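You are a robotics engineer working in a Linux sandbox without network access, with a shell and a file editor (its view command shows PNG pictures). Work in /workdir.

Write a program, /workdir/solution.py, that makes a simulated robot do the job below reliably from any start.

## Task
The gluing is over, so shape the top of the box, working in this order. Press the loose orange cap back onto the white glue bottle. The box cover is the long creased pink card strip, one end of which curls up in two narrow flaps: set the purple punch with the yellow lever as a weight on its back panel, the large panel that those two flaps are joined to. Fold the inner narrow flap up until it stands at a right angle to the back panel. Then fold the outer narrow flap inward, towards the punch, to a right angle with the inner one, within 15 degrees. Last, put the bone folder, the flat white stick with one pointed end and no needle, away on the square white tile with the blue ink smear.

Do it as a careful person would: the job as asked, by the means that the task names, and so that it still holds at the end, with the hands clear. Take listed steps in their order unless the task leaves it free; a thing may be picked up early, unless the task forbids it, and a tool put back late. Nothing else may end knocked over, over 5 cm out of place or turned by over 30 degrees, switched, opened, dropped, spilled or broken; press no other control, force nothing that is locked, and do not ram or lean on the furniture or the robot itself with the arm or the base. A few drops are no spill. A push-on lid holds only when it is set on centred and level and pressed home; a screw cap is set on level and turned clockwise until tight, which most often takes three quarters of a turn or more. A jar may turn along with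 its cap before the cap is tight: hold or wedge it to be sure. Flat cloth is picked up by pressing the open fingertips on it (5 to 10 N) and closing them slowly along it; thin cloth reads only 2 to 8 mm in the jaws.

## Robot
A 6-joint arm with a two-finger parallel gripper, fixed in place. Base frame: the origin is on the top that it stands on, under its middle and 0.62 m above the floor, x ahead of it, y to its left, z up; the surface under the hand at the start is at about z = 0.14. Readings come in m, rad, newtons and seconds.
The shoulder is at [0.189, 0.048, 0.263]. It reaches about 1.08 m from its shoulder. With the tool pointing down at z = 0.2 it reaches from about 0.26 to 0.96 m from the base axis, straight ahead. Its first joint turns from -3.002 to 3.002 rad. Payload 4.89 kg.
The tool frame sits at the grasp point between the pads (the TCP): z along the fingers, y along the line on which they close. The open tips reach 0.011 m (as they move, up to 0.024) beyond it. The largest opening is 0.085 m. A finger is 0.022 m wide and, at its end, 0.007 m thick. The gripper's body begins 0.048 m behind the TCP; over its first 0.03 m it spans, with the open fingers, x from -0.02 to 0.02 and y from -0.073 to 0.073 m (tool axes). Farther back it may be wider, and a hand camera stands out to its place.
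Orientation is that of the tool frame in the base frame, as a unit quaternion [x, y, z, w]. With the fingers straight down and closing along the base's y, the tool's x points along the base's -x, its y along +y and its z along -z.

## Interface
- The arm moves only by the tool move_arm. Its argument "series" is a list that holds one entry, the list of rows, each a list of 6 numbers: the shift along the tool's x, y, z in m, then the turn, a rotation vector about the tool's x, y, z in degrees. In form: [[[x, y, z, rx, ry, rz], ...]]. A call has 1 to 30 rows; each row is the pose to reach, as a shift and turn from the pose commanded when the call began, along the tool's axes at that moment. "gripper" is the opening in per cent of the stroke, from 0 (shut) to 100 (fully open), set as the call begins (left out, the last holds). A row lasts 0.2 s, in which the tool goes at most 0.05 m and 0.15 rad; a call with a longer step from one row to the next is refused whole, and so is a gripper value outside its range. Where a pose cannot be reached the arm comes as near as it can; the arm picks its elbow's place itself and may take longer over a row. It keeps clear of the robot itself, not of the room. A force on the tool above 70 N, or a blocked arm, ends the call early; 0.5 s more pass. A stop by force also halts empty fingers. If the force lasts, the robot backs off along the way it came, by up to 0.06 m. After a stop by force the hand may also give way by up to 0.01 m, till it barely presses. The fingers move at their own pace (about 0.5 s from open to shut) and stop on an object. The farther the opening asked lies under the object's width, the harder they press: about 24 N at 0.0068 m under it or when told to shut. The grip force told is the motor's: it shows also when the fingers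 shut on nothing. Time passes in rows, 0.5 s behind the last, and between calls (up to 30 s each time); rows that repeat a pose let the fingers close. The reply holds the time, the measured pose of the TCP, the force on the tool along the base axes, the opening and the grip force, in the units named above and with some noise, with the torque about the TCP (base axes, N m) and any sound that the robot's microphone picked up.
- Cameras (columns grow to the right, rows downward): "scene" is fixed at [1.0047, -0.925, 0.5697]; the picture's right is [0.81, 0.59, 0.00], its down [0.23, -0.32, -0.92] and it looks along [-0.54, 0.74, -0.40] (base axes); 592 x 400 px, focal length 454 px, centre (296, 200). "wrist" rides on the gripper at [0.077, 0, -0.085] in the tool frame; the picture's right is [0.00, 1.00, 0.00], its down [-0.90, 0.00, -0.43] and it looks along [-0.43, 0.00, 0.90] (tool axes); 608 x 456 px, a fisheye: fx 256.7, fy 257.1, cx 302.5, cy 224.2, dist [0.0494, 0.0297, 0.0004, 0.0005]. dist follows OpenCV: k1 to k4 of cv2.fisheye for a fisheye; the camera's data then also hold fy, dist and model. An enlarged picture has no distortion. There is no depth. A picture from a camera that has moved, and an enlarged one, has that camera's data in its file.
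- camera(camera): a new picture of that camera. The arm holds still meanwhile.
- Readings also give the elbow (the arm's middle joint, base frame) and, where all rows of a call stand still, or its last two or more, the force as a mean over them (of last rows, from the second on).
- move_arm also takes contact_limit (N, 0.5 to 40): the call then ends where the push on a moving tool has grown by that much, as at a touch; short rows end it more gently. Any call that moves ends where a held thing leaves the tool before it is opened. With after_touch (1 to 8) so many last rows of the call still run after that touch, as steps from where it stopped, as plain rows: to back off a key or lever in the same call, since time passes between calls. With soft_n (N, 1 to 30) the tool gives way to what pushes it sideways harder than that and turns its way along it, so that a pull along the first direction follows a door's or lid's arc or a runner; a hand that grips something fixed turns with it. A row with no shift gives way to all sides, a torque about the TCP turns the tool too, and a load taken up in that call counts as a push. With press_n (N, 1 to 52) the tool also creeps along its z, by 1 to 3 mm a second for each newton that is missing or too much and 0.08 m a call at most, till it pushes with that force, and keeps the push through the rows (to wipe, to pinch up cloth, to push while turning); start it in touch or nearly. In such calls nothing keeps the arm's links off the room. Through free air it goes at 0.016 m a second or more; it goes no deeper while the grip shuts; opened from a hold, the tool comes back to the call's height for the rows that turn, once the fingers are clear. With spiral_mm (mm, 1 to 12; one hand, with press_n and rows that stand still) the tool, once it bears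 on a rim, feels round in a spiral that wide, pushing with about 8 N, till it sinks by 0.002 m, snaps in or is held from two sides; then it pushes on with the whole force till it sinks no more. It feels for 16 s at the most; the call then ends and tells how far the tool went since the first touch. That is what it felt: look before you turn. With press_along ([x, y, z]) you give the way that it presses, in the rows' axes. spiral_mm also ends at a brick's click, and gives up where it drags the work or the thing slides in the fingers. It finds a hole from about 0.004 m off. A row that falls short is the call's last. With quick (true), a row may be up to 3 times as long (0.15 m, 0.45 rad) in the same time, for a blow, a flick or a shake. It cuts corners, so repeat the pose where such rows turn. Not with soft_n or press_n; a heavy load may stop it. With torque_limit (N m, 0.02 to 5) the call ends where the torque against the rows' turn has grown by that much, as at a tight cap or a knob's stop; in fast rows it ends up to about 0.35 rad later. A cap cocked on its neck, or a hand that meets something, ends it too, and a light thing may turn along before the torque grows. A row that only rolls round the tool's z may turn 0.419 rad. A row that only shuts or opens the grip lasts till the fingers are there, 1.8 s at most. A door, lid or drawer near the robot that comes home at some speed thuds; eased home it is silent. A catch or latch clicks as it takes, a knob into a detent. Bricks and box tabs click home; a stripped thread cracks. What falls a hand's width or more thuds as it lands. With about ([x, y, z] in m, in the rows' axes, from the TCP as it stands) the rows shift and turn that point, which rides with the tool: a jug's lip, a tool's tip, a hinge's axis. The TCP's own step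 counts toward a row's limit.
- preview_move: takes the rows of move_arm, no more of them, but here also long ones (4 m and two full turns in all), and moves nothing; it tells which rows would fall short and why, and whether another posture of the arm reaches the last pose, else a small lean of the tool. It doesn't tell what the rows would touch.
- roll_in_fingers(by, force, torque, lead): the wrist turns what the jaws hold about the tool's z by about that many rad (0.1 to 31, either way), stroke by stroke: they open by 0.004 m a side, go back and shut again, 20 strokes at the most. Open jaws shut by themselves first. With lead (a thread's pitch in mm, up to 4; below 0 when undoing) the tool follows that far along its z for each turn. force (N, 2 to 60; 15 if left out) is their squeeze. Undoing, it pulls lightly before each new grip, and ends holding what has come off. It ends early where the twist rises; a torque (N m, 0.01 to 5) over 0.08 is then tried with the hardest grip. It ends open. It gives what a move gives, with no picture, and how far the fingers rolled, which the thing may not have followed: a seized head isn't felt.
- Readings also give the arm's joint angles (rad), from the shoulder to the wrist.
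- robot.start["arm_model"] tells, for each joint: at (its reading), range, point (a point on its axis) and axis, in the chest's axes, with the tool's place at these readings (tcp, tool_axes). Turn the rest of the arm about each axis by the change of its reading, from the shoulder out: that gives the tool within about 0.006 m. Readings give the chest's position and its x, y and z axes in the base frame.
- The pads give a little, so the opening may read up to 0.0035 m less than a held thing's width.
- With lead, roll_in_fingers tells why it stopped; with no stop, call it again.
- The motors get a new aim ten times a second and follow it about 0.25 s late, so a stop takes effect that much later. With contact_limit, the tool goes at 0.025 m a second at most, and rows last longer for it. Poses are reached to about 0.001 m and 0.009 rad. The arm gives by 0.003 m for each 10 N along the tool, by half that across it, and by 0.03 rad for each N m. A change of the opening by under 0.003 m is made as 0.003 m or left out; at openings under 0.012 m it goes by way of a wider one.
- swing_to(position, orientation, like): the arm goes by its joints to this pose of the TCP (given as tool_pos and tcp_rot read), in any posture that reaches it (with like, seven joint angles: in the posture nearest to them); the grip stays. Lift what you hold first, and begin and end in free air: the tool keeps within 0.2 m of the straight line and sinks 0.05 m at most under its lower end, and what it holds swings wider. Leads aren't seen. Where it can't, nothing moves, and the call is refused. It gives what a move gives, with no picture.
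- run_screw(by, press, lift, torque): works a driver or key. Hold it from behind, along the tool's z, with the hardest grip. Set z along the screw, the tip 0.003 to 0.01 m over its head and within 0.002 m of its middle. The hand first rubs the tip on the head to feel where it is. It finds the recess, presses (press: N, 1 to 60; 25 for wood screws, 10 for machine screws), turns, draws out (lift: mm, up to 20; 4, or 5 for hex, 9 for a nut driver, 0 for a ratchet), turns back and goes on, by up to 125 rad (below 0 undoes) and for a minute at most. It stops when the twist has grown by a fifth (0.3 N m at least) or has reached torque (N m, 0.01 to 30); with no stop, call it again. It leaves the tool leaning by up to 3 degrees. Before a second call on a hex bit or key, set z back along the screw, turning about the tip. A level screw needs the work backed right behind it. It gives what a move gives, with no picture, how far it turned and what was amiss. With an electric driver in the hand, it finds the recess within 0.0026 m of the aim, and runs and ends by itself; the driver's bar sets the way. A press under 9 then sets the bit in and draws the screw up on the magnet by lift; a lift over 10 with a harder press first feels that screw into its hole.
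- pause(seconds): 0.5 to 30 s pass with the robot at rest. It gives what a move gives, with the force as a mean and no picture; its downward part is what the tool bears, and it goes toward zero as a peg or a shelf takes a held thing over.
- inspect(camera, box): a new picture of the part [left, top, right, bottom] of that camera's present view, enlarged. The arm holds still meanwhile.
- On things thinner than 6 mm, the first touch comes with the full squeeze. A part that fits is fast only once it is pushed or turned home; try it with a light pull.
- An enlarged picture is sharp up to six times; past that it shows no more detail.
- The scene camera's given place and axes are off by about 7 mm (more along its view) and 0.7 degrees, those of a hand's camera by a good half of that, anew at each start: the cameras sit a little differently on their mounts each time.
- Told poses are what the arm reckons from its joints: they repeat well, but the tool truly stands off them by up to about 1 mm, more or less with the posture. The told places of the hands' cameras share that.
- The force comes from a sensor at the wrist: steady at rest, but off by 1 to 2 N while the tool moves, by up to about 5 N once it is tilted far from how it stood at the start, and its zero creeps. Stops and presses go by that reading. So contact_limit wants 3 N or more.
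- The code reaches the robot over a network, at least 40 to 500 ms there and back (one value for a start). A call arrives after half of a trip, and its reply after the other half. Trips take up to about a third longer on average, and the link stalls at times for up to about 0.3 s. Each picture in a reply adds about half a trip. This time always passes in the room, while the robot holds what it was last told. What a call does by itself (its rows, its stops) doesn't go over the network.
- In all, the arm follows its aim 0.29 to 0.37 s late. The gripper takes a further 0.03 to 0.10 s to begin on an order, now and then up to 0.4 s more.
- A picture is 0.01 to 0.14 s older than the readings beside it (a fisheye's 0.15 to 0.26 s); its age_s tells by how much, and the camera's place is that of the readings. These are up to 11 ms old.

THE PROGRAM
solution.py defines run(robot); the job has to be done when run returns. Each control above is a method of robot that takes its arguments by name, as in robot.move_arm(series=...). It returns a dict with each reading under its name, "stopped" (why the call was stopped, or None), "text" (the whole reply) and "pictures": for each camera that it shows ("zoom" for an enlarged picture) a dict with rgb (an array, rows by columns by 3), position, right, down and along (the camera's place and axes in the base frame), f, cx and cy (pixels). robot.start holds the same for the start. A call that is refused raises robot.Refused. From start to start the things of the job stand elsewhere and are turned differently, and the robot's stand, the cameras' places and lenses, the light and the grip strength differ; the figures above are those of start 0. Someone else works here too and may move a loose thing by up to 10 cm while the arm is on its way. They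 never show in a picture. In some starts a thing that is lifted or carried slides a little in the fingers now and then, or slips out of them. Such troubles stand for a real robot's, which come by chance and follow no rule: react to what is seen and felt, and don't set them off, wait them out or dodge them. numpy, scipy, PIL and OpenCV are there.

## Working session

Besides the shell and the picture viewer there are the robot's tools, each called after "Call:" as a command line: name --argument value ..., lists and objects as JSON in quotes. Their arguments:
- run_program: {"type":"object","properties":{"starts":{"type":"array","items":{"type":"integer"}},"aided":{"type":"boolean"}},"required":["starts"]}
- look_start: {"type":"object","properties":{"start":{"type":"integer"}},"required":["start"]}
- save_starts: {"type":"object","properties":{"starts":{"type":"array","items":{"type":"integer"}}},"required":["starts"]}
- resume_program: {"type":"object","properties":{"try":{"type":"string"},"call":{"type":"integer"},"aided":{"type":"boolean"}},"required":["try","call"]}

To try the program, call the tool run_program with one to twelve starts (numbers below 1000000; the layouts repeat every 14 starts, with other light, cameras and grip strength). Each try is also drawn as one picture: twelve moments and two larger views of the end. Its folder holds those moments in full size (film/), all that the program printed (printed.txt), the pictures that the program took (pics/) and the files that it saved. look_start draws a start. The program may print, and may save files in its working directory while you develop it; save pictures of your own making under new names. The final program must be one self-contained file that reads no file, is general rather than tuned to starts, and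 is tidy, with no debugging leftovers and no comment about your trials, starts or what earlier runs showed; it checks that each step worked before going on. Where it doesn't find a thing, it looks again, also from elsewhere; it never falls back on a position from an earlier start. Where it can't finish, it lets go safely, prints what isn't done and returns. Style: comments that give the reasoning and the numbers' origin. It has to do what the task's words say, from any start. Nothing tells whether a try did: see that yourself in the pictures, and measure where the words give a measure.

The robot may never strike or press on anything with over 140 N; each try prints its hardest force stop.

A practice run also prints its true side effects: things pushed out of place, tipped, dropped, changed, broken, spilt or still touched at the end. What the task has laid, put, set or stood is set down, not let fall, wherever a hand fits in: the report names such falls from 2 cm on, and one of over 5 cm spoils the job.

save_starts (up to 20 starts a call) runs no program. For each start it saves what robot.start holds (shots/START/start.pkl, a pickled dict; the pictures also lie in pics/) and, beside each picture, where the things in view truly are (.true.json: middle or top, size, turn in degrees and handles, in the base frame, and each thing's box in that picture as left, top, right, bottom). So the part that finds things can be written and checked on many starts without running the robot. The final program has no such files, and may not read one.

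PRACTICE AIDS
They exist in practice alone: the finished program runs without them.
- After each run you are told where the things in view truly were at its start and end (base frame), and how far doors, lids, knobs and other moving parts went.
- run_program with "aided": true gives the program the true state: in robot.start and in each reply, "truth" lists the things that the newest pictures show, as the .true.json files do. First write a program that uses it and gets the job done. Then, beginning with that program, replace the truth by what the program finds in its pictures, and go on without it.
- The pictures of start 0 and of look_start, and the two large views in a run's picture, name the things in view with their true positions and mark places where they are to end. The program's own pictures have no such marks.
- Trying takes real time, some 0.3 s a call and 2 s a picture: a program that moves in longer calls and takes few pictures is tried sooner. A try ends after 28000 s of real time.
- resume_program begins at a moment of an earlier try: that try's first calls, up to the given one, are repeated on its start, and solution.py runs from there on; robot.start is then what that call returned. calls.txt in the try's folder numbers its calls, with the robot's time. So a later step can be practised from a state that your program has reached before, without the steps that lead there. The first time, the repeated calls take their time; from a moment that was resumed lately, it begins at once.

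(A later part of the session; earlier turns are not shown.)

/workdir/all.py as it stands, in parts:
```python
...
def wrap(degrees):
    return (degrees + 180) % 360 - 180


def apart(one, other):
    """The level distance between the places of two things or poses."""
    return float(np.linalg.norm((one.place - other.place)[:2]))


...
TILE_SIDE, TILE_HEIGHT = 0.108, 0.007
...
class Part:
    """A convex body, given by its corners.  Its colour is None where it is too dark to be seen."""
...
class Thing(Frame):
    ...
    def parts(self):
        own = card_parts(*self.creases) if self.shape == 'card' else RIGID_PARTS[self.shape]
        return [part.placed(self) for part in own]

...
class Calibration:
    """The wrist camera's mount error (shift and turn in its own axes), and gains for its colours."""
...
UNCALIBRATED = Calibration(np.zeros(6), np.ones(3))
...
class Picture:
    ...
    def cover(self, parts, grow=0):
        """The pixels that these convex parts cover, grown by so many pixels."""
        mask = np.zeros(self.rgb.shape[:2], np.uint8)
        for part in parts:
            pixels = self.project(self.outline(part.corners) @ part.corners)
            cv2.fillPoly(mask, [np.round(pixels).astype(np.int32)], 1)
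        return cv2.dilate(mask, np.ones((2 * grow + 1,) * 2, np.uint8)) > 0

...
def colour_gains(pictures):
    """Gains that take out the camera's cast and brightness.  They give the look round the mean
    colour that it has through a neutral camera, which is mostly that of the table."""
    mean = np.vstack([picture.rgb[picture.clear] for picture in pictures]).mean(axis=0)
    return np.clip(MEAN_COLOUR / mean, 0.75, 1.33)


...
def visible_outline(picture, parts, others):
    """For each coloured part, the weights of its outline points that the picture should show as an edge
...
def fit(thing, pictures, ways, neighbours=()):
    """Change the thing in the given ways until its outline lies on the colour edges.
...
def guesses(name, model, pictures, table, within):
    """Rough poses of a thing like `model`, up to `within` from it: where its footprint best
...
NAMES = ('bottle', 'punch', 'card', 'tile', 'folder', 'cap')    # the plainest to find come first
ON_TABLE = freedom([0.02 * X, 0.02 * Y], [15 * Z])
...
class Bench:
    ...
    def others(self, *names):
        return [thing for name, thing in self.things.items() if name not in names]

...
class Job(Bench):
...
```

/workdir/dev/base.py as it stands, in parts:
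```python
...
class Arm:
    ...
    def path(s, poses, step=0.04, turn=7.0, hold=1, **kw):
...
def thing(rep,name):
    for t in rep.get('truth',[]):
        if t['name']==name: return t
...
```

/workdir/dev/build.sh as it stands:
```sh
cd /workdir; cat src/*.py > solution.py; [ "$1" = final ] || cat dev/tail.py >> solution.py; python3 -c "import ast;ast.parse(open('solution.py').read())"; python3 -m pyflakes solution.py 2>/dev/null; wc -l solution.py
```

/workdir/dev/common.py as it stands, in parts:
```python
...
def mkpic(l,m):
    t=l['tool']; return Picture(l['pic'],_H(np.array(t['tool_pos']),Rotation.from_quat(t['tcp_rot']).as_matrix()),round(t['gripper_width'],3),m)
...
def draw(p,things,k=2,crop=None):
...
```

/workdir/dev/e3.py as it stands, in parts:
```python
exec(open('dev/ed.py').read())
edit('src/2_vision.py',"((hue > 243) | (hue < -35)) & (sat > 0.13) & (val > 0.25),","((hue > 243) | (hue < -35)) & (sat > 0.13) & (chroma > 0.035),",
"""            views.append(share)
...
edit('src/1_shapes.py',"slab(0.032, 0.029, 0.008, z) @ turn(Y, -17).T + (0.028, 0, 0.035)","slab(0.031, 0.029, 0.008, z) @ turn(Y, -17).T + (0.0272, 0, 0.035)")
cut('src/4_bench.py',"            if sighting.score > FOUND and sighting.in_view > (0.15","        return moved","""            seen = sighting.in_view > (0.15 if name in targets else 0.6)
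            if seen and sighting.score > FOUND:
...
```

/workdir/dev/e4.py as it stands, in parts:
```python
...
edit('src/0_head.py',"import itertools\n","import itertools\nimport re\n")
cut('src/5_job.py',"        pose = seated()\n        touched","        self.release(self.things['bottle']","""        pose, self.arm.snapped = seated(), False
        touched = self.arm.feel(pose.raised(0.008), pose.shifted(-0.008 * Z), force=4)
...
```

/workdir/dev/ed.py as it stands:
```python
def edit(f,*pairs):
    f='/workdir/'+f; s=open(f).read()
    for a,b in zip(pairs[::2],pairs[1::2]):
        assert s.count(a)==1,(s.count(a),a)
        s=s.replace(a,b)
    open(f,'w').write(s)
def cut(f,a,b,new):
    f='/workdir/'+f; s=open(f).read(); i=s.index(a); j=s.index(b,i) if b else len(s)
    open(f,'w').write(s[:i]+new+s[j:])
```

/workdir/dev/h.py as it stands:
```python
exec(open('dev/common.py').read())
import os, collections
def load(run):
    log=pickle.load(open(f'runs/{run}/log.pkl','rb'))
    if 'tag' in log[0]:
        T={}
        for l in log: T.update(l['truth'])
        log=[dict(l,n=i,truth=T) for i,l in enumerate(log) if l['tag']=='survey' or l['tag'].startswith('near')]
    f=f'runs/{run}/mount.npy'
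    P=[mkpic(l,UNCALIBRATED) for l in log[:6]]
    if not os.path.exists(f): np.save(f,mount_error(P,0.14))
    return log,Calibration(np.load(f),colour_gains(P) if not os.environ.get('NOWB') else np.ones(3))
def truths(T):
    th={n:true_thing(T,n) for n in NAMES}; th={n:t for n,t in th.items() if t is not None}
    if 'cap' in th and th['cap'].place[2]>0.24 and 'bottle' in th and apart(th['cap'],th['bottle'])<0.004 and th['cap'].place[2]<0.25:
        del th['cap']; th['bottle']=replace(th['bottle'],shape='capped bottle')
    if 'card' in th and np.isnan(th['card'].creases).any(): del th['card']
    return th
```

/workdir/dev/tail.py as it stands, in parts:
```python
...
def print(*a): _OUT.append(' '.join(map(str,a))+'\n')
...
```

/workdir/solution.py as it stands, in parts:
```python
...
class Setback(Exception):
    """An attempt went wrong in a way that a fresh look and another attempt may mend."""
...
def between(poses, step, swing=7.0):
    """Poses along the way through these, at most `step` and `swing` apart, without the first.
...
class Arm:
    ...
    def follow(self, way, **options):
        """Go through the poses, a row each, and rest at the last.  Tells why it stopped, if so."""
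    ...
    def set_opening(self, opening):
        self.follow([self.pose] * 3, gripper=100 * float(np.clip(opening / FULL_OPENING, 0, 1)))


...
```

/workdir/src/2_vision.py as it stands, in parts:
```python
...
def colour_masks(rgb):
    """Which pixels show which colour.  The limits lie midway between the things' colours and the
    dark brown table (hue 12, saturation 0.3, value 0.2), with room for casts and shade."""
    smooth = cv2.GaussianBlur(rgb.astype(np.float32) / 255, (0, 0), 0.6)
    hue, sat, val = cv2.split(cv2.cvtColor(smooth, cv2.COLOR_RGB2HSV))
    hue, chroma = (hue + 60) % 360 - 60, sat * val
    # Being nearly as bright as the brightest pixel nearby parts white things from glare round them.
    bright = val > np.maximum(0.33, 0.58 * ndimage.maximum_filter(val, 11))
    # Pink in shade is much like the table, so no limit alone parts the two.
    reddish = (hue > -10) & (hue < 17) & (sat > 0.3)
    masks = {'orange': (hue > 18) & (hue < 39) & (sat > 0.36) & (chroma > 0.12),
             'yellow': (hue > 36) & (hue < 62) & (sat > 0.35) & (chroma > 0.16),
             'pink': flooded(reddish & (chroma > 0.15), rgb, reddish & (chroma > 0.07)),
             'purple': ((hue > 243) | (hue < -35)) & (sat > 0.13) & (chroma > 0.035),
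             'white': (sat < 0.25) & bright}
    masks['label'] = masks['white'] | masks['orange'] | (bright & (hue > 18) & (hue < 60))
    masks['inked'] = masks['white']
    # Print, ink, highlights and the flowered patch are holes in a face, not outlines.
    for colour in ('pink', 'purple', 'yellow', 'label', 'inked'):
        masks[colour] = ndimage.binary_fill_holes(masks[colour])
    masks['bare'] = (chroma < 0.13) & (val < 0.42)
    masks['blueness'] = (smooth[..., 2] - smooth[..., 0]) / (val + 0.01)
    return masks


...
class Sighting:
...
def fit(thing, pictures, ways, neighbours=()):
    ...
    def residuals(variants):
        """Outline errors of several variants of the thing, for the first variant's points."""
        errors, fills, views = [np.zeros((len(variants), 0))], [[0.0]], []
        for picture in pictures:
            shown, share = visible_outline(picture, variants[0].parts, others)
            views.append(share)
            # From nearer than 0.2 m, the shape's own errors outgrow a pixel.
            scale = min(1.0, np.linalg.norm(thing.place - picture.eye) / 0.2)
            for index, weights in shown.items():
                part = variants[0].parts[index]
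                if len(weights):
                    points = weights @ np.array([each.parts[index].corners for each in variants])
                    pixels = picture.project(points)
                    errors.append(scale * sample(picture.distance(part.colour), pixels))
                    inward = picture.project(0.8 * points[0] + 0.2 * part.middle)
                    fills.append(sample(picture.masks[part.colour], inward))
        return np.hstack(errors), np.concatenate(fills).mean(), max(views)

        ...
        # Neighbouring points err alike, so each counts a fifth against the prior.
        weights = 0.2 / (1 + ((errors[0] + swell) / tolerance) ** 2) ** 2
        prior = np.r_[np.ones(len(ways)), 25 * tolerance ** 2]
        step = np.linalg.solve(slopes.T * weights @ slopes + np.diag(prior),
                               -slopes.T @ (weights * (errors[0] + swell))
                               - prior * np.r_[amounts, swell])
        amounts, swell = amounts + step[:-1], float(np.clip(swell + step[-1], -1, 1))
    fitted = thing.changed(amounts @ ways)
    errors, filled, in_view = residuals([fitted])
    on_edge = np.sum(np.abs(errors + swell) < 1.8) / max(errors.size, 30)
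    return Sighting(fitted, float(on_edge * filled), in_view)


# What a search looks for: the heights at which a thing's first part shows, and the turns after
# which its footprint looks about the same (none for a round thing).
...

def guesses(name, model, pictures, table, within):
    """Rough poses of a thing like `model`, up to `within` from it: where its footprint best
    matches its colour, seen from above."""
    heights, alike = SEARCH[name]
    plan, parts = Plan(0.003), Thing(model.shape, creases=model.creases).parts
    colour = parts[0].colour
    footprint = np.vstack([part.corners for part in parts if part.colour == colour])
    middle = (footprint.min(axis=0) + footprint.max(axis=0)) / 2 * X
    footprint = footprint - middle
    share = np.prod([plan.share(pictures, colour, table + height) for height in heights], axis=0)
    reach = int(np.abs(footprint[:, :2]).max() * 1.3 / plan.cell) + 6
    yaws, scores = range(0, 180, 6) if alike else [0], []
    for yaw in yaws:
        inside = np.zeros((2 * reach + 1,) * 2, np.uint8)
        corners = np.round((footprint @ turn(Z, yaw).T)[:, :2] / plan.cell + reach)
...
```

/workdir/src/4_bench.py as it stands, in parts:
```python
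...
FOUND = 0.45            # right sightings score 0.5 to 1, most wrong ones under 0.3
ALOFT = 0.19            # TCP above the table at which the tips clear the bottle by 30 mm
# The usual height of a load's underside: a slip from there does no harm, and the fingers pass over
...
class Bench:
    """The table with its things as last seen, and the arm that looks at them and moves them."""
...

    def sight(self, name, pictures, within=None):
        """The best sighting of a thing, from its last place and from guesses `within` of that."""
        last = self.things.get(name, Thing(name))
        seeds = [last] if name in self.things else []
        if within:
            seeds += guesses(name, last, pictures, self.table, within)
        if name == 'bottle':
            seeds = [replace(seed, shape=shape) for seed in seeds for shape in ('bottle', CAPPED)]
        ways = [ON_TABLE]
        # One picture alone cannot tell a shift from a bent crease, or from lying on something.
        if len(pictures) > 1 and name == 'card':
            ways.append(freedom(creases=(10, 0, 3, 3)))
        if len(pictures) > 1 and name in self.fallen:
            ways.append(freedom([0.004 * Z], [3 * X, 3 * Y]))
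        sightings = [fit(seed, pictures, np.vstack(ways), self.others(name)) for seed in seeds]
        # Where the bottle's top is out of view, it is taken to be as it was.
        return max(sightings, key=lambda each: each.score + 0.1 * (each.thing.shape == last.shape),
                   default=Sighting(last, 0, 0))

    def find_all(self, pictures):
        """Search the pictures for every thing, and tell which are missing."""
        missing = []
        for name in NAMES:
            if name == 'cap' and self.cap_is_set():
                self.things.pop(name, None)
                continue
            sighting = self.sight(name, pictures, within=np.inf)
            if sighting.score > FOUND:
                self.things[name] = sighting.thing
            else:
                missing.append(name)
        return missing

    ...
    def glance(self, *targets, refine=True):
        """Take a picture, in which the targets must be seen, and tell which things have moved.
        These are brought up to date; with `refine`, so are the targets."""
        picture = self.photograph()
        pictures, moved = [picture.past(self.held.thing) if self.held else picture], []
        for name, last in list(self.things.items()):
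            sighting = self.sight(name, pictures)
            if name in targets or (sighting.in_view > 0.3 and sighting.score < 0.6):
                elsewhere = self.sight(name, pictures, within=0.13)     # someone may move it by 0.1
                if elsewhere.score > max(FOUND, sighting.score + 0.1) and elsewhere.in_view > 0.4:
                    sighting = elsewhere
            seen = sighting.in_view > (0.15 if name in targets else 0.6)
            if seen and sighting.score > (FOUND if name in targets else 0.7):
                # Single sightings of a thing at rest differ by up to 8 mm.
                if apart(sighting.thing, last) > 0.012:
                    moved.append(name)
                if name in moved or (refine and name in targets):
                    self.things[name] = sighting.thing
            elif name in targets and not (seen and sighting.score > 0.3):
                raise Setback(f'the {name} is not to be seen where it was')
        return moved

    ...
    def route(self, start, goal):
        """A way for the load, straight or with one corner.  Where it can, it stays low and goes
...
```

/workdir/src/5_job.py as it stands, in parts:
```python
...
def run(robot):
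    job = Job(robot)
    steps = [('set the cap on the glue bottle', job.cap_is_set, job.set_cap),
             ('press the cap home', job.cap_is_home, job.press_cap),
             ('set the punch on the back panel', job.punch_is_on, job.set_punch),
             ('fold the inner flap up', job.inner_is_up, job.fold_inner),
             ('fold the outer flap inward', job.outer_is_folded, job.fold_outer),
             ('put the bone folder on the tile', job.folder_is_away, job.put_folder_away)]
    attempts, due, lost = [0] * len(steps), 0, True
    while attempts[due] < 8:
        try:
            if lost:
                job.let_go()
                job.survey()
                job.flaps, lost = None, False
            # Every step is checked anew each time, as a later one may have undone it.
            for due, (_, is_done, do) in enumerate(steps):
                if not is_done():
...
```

View /workdir/dev/a.png

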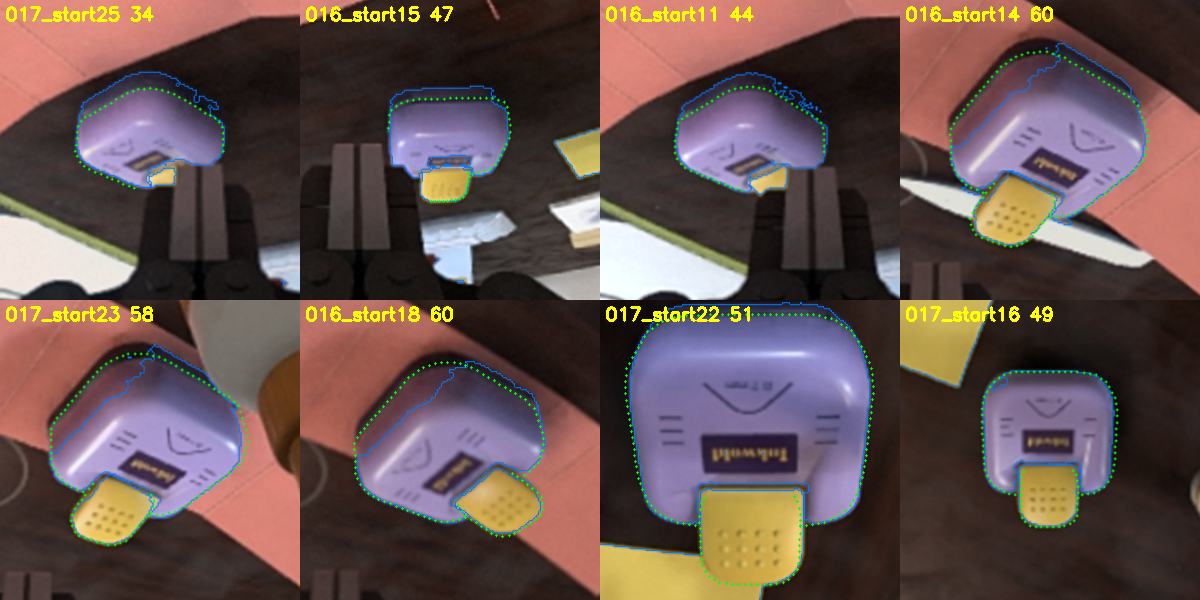

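```bash
cd /workdir && cat > dev/t15.py <<'E'
exec(open('dev/h.py').read())
class Fake:
    start=pickle.load(open('shots/0/start.pkl','rb'))
runs=sorted(os.path.basename(os.path.dirname(f)) for p in sys.argv[1:] for f in glob.glob(f'runs/{p}/log.pkl')); rng=np.random.default_rng(1); R=collections.defaultdict(list)
for run in runs:
    log,m=load(run); L=log[:6]
    if os.environ.get('C'):
        g=np.exp(rng.normal(0,0.04,3)+rng.normal(0,0.08)); L=[dict(l,pic=dict(l['pic'],rgb=np.clip(l['pic']['rgb']*g+rng.normal(0,2,l['pic']['rgb'].shape),0,255).astype('uint8'))) for l in L]
        m=Calibration(m.mount,colour_gains([mkpic(l,UNCALIBRATED) for l in L]))
    P=[mkpic(l,m) for l in L]; th=truths(log[5]['truth']); j=Job(Fake)
    for n in NAMES:
        seeds=list(guesses(n,Thing(n),P,0.14,np.inf)); S=[fit(s,P,ON_TABLE,j.others(n)) for s in seeds]
        good=max([s.score for s in S if apart(s.thing,th[n])<0.006 and (n in('cap','bottle','tile') or abs(wrap(s.thing.yaw-th[n].yaw))<10)],default=0); bad=max([s.score for s in S if apart(s.thing,th[n])>=0.012 or (n not in('cap','bottle','tile') and abs(wrap(s.thing.yaw-th[n].yaw))>20)],default=0)
        j.things[n]=th[n]; R[n].append((round(good,2),round(bad,2),run[-7:]))
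for n,v in R.items(): print(n,'least good',sorted(v)[:2],'least margin',sorted(v,key=lambda x:x[0]-x[1])[:3])
E
(C=1 python3 dev/t15.py '010*' '016*' '017*' > /tmp/w.txt &) ; python3 dev/t15.py '010*' '016*' '017*'; sleep 15; cat /tmp/w.txt
```

```text
cap least good [(0.65, 0.5, 'start17'), (0.91, 0.53, 'start22')] least margin [(0.65, 0.5, 'start17'), (0.96, 0.8, 'start18'), (0.95, 0.78, 'start18')]
bottle least good [(0.58, 0.11, '_start7'), (0.58, 0.18, 'start21')] least margin [(0.58, 0.18, 'start21'), (0.58, 0.11, '_start7'), (0.67, 0.14, 'start15')]
punch least good [(0.86, 0.25, 'start18'), (0.86, 0.27, '_start8')] least margin [(0.86, 0.27, '_start8'), (0.88, 0.28, 'start12'), (0.88, 0.28, 'start16')]
card least good [(0.79, 0.52, '_start2'), (0.83, 0.51, 'start16')] least margin [(0.86, 0.63, 'start22'), (0.87, 0.62, 'start11'), (0.79, 0.52, '_start2')]
folder least good [(0.84, 0.72, 'start24'), (0.89, 0.79, 'start18')] least margin [(0.9, 0.83, 'start13'), (0.93, 0.86, 'start14'), (0.91, 0.84, 'start21')]
tile least good [(0.94, 0.13, '_start7'), (0.95, 0.25, 'start10')] least margin [(0.99, 0.44, 'start24'), (1.0, 0.42, '_start9'), (1.0, 0.41, 'start23')]
cap least good [(0.64, 0.6, 'start17'), (0.87, 0.5, 'start22')] least margin [(0.64, 0.6, 'start17'), (0.96, 0.79, 'start18'), (0.99, 0.76, '_start5')]
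bottle least good [(0.57, 0.18, 'start21'), (0.58, 0.12, '_start7')] least margin [(0.57, 0.18, 'start21'), (0.58, 0.12, '_start7'), (0.66, 0.18, 'start15')]
punch least good [(0.85, 0.27, 'start22'), (0.86, 0.24, 'start18')] least margin [(0.85, 0.27, 'start22'), (0.86, 0.27, '_start8'), (0.88, 0.28, 'start26')]
card least good [(0.79, 0.64, 'start22'), (0.8, 0.52, '_start2')] least margin [(0.79, 0.64, 'start22'), (0.8, 0.52, '_start2'), (0.86, 0.58, 'start11')]
folder least good [(0.84, 0.72, 'start24'), (0.89, 0.79, 'start18')] least margin [(0.92, 0.85, 'start13'), (0.93, 0.86, 'start14'), (0.94, 0.86, 'start26')]
tile least good [(0.94, 0.1, '_start7'), (0.95, 0.25, 'start10')] least margin [(0.99, 0.43, 'start24'), (1.0, 0.41, '_start9'), (1.0, 0.41, 'start23')]
```

```bash
cd /workdir && cat > dev/t16.py <<'E'
exec(open('dev/h.py').read())
rows=[]
for run in sys.argv[1:]:
    log,m=load(run); P=[mkpic(l,m) for l in log[:6]]; th=truths(log[5]['truth']); o=[t for k,t in th.items() if k!='cap']
    S=[fit(s,P,ON_TABLE,o) for s in guesses('cap',Thing('cap'),P,0.14,np.inf)]
    print(run,[(s.thing.place[:2].round(3).tolist(),round(s.score,2),round(s.in_view,2)) for s in S])
    S.sort(key=lambda s:-s.score)
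    for s in S[:2]: rows.append(np.hstack([draw(p,[s.thing],k=3,crop=170) for p in P]))
cv2.imwrite('dev/a.png',np.vstack(rows))
E
python3 dev/t16.py 016_start17 017_start18 017_start22
```

```text
016_start17 [([0.491, 0.047], 0.5, np.float64(1.0)), ([0.801, -0.351], 0.82, np.float64(1.0)), ([0.306, -0.59], 0.35, np.float64(1.0)), ([0.482, -0.282], 0.34, np.float64(1.0))]
017_start18 [([0.799, -0.351], 0.96, np.float64(1.0)), ([0.297, -0.599], 0.29, np.float64(0.75)), ([0.486, 0.047], 0.44, np.float64(1.0)), ([0.321, 0.083], 0.8, np.float64(1.0))]
017_start22 [([0.852, -0.351], 0.91, np.float64(1.0)), ([0.542, 0.051], 0.53, np.float64(1.0)), ([0.336, -0.599], 0.27, np.float64(0.58)), ([0.535, -0.382], 0.27, np.float64(1.0))]
```

View /workdir/dev/a.png

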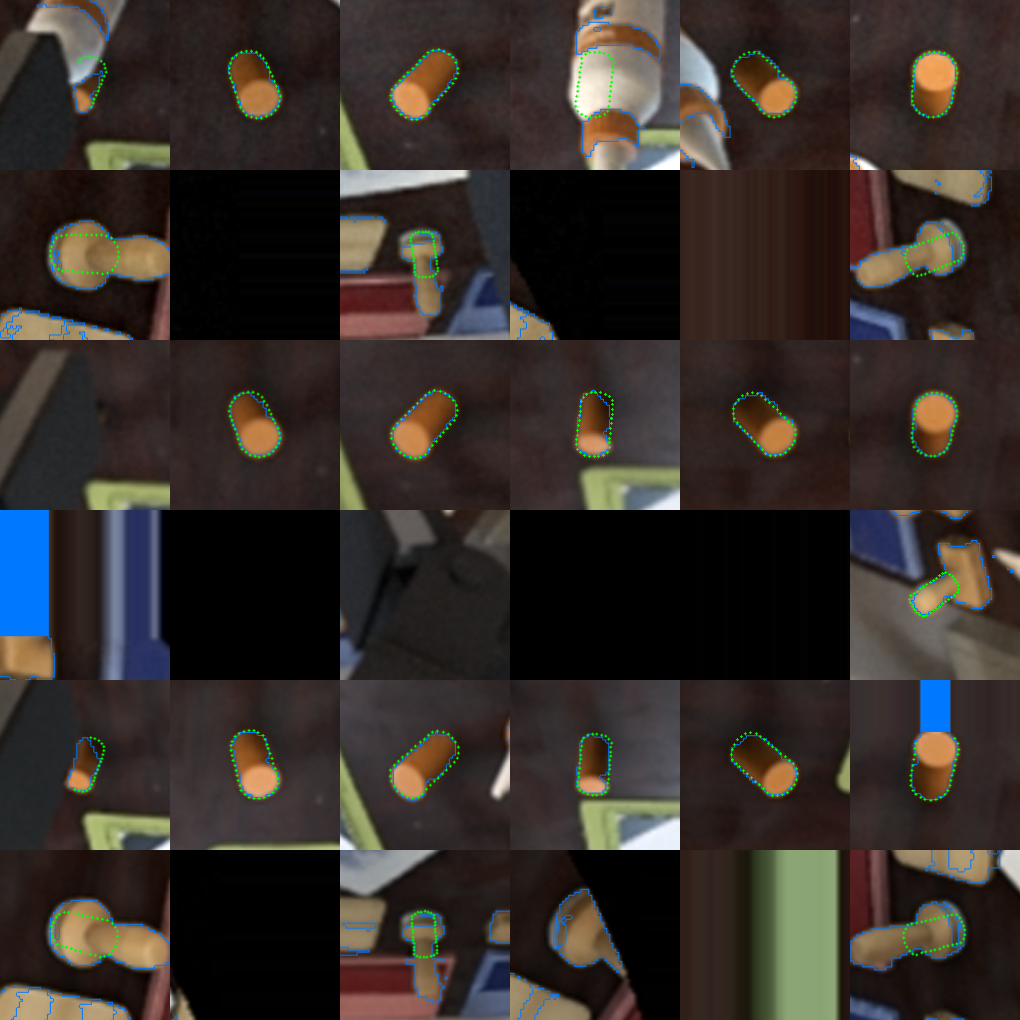

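```bash
cd /workdir && cat > dev/t17.py <<'E'
exec(open('dev/h.py').read())
runs=sorted(os.path.basename(os.path.dirname(f)) for p in sys.argv[1:] for f in glob.glob(f'runs/{p}/log.pkl')); A=[];B=[];V=collections.defaultdict(list)
for run in runs:
    log,m=load(run); P=[mkpic(l,m) for l in log[:7]]; th=truths(log[5]['truth']); x=th['card'].place[0]-0.65
    for p in P:
        hsv=cv2.cvtColor(cv2.GaussianBlur(p.rgb.astype('f4')/255,(0,0),0.6),cv2.COLOR_RGB2HSV); ok=p.masks['orange']&p.clear
        c=ok&p.cover(th['cap'].parts); w=ok&p.cover([Part(None,[(a+x,b,z) for a in(0.32,0.51) for b in(0.04,0.07) for z in(0.14,0.2)])])
        if c.sum()>60: A.append(np.r_[np.percentile(hsv[c][:,1],[20,50]),np.median(hsv[c][:,0])])
        if w.sum()>200: B.append(np.r_[np.percentile(hsv[w][:,1],[50,80]),np.median(hsv[w][:,0])])
    for n,t in th.items(): V[n].append(round(sum(visible_outline(p,t.parts,[])[1] for p in P[:6]),1))
print('cap s20,s50,h',np.percentile(A,[0,5,50,95,100],axis=0).round(2).T); print('wood s50,s80,h',np.percentile(B,[0,5,50,95,100],axis=0).round(2).T)
for n,v in V.items(): print(n,sorted(map(float,v))[:5])
E
python3 dev/t17.py '010*' '016*' '017*'
```

```text
cap s20,s50,h [[ 0.46  0.48  0.59  0.63  0.73]
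 [ 0.6   0.62  0.66  0.69  0.83]
 [25.06 25.59 27.15 28.55 30.58]]
wood s50,s80,h [[ 0.41  0.42  0.46  0.51  0.51]
 [ 0.44  0.45  0.51  0.55  0.56]
 [32.76 32.89 33.68 34.54 35.49]]
cap [5.0, 5.0, 5.0, 5.0, 5.0]
bottle [4.9, 5.0, 5.3, 5.3, 5.3]
punch [5.6, 5.7, 5.9, 6.0, 6.0]
card [5.5, 5.6, 5.6, 5.6, 5.6]
folder [3.3, 3.7, 3.9, 4.1, 4.2]
tile [2.7, 2.7, 2.9, 3.0, 3.0]
```

```bash
cd /workdir && cat > /tmp/e.py <<'E'
exec(open('/workdir/dev/ed.py').read())
edit('src/2_vision.py',"    masks['inked'] = masks['white']\n","    masks['inked'] = masks['white']\n    masks['vivid'] = masks['orange'] & (hue < 32) & (sat > 0.54)    # wood is paler than the cap\n",
"    heights, alike = SEARCH[name]\n","    colour, heights, alike = SEARCH[name]\n",
"    colour = parts[0].colour\n    footprint = np.vstack([part.corners for part in parts if part.colour == colour])","    footprint = np.vstack([part.corners for part in parts if part.colour == parts[0].colour])",
"    return Sighting(fitted, float(on_edge * filled), in_view)","""    # Of many pictures, a few must show it: from one side alone, much looks alike.
    support = min(1.0, 0.4 + 0.25 * sum(views)) if len(pictures) > 2 else 1.0
    return Sighting(fitted, float(on_edge * filled * support), max(views))""",
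"np.concatenate(fills).mean(), max(views)","np.concatenate(fills).mean(), views","errors, filled, in_view = residuals","errors, filled, views = residuals")
cut('src/2_vision.py',"# What a search looks for","def guesses",'''# What a search looks for: a colour, the heights at which it shows, and the turns after which the
# footprint looks about the same (none for a round thing).
SEARCH = {'cap': ('vivid', (0.015,), ()),
          'bottle': ('label', (0.03, 0.055, 0.08), ()),
          'punch': ('purple', (0.022,), (0, 90, 180, 270)),
          'card': ('pink', (0.005,), (0, 180)),
          'folder': ('white', (0.004,), (0, 180)),
          'tile': ('inked', (TILE_HEIGHT,), (0,))}


''')
edit('src/5_job.py',"attempts[due] < 8","attempts[due] < 12")
E
python3 /tmp/e.py; sed -i 's/for n in NAMES:/for n in ("bottle","punch","card","tile","folder","cap"):/' dev/t15.py; (C=1 python3 dev/t15.py '010*' '016*' '017*' > /tmp/w.txt &) ; python3 dev/t15.py '010*' '016*' '017*' | grep -E "^cap|^tile|^bottle"; sleep 15; grep -E "^cap|^tile|^bottle" /tmp/w.txt; grep -A22 "^ *9[0-9] " runs/017_start26/out.txt | head -30 | cut -c1-150; sed -n '98,108p' runs/017_start26/calls.txt | cut -c1-150; sed -n '45,52p' runs/017_start16/calls.txt | cut -c1-150; grep -E "^ *(4[4-9]|5[01]) " runs/017_start16/out.txt
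```

```text
bottle least good [(0.58, 0.11, '_start7'), (0.58, 0.18, 'start21')] least margin [(0.58, 0.18, 'start21'), (0.58, 0.11, '_start7'), (0.69, 0.11, 'start26')]
tile least good [(0.94, 0.09, '_start7'), (0.95, 0.25, 'start10')] least margin [(0.99, 0.44, 'start24'), (1.0, 0.42, '_start9'), (1.0, 0.41, 'start23')]
cap least good [(0.82, 0, 'start17'), (0.91, 0, 'start22')] least margin [(0.97, 0.24, '_start2'), (0.99, 0.23, 'start13'), (0.96, 0.2, 'start18')]
    90 heard: thud 213.2
 97 measure_flaps card(-0.7 0.4 -0.7 y-0 90.3/90.5 89.1/89.7) 
 97 stroke [0.5966, -0.4567, 0.2597] y-60 p-30 
100 glance moved [] folder(-0.5 0.1 -0.2 y0) 
102 glance moved [] folder(-0.5 -0.3 -0.2 y0) 
   TRUTH 104 240.7 bone folder now [0.779, -0.594, 0.143] by [0.054 0.021 0.   ] tilt 0
104 feel True above far by 7.0 
106 close_on folder [0.7255, -0.6098, 0.1646] y-119 p0 w0.0081  
put the bone folder on the tile: the fingers closed to 0.008 m on the folder
120 survey bottle(-0.0 0.3 -0.7 y-0) card(-0.7 0.4 -0.7 y-0 90.1/90.5 89.1/89.7) tile(0.0 0.6 -1.0 y-0) folder(1.4 3.9 -0.2 y-0) punch(-0.1 0.0 -0.5 y
126 measure_flaps card(-0.8 0.5 -0.7 y-0 90.2/90.5 89.0/89.7) 
129 glance moved [] folder(-0.6 -0.4 -0.2 y0) 
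131 glance moved [] folder(0.5 1.5 -0.2 y-0) 
133 feel True above far by 6.4 
   TRUTH 135 312.1 bone folder now [0.757, -0.576, 0.143] by [-0.022  0.018  0.   ] tilt 0
138 glance moved [] folder(1.1 1.5 -0.2 y0) 
140 glance moved [] folder(0.6 1.2 -0.2 y0) 
142 glance moved [] folder(0.6 1.5 -0.2 y0) 
144 feel True above far by 6.5 
146 close_on folder [0.7597, -0.5691, 0.1644] y39 p-0 w0.0196  
149 carry [0.5163, -0.0922, 0.2041] y44 p-0 
150 glance moved [] tile(0.0 0.6 -1.0 y-0) 
151 feel True above far by 7.7 
155 glance moved [] tile(-0.5 0.2 -1.0 y-0) folder(-0.5 -0.4 -0.2 y-0) 
160 measure_flaps card(-0.4 0.5 -0.7 y-0 90.3/90.5 89.9/89.7) 
98 229.2 s move_arm
99 232.3 s move_arm
100 232.5 s camera
101 235.2 s move_arm
102 235.3 s camera
103 237.3 s move_arm
104 240.7 s move_arm
105 241.9 s move_arm
106 243.7 s move_arm
107 245.5 s move_arm
108 247.5 s move_arm
45 120.2 s move_arm
46 120.5 s camera
47 122.8 s move_arm
48 125.4 s move_arm
49 125.8 s camera
50 128.7 s move_arm
51 129.0 s camera
52 131.7 s move_arm
 46 measure_flaps card(-1.2 0.6 -1.3 y0 22.5/21.9 56.0/57.0) 
 49 glance moved [] punch(-0.7 0.0 -1.1 y-0) 
 51 glance moved None punch(29.3 61.0 -1.1 y-4) 
```

```bash
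cd /workdir && cat > /tmp/e.py <<'E'
exec(open('/workdir/dev/ed.py').read())
edit('src/4_bench.py','''    def sight(self, name, pictures, within=None):
        """The best sighting of a thing, from its last place and from guesses `within` of that."""''','''    def sight(self, name, pictures, *reaches):
        """The best sighting of a thing, from its last place and from guesses within these reaches
        of that."""''',"""        if within:
            seeds += guesses(name, last, pictures, self.table, within)
""","""        for reach in reaches:
            seeds += guesses(name, last, pictures, self.table, reach)
""","self.sight(name, pictures, within=np.inf)","self.sight(name, pictures, NEARBY, np.inf)",
"self.sight(name, pictures, within=0.13)     # someone may move it by 0.1","self.sight(name, pictures, NEARBY)",
"ALOFT = 0.19 ","NEARBY = 0.13           # someone may move a thing by 0.1\nALOFT = 0.19 ")
E
python3 /tmp/e.py; cat > dev/drop.py <<'E'

_rng=np.random.default_rng(int(time.time()*1000)%100000); _todo={'punch':[(0.02,0.08)],'folder':[(0.03,0.13),(0.0,0.3)]}
_carry=Bench.carry
def _c(self,goal):
    q=_todo.get(self.held.name)
    if not q: return _carry(self,goal)
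    way=between([self.arm.pose,*self.route(self.arm.pose,goal)],0.02); d=_rng.uniform(*q.pop(0))
    i=min(range(len(way)),key=lambda i:abs(apart(way[i],goal)-d)); self.arm.follow(way[:i+1]); self.arm.set_opening(self.arm.opening+0.012); self.arm.set_opening(self.held.width-0.012)
    print('FORCED',self.held.name,round(d,3)); self.arm.follow(way[i:i+3]); raise Setback('forced')
Bench.carry=_c
E
sh dev/build.sh; cat dev/drop.py >> solution.py
```

```text
1584 solution.py
```

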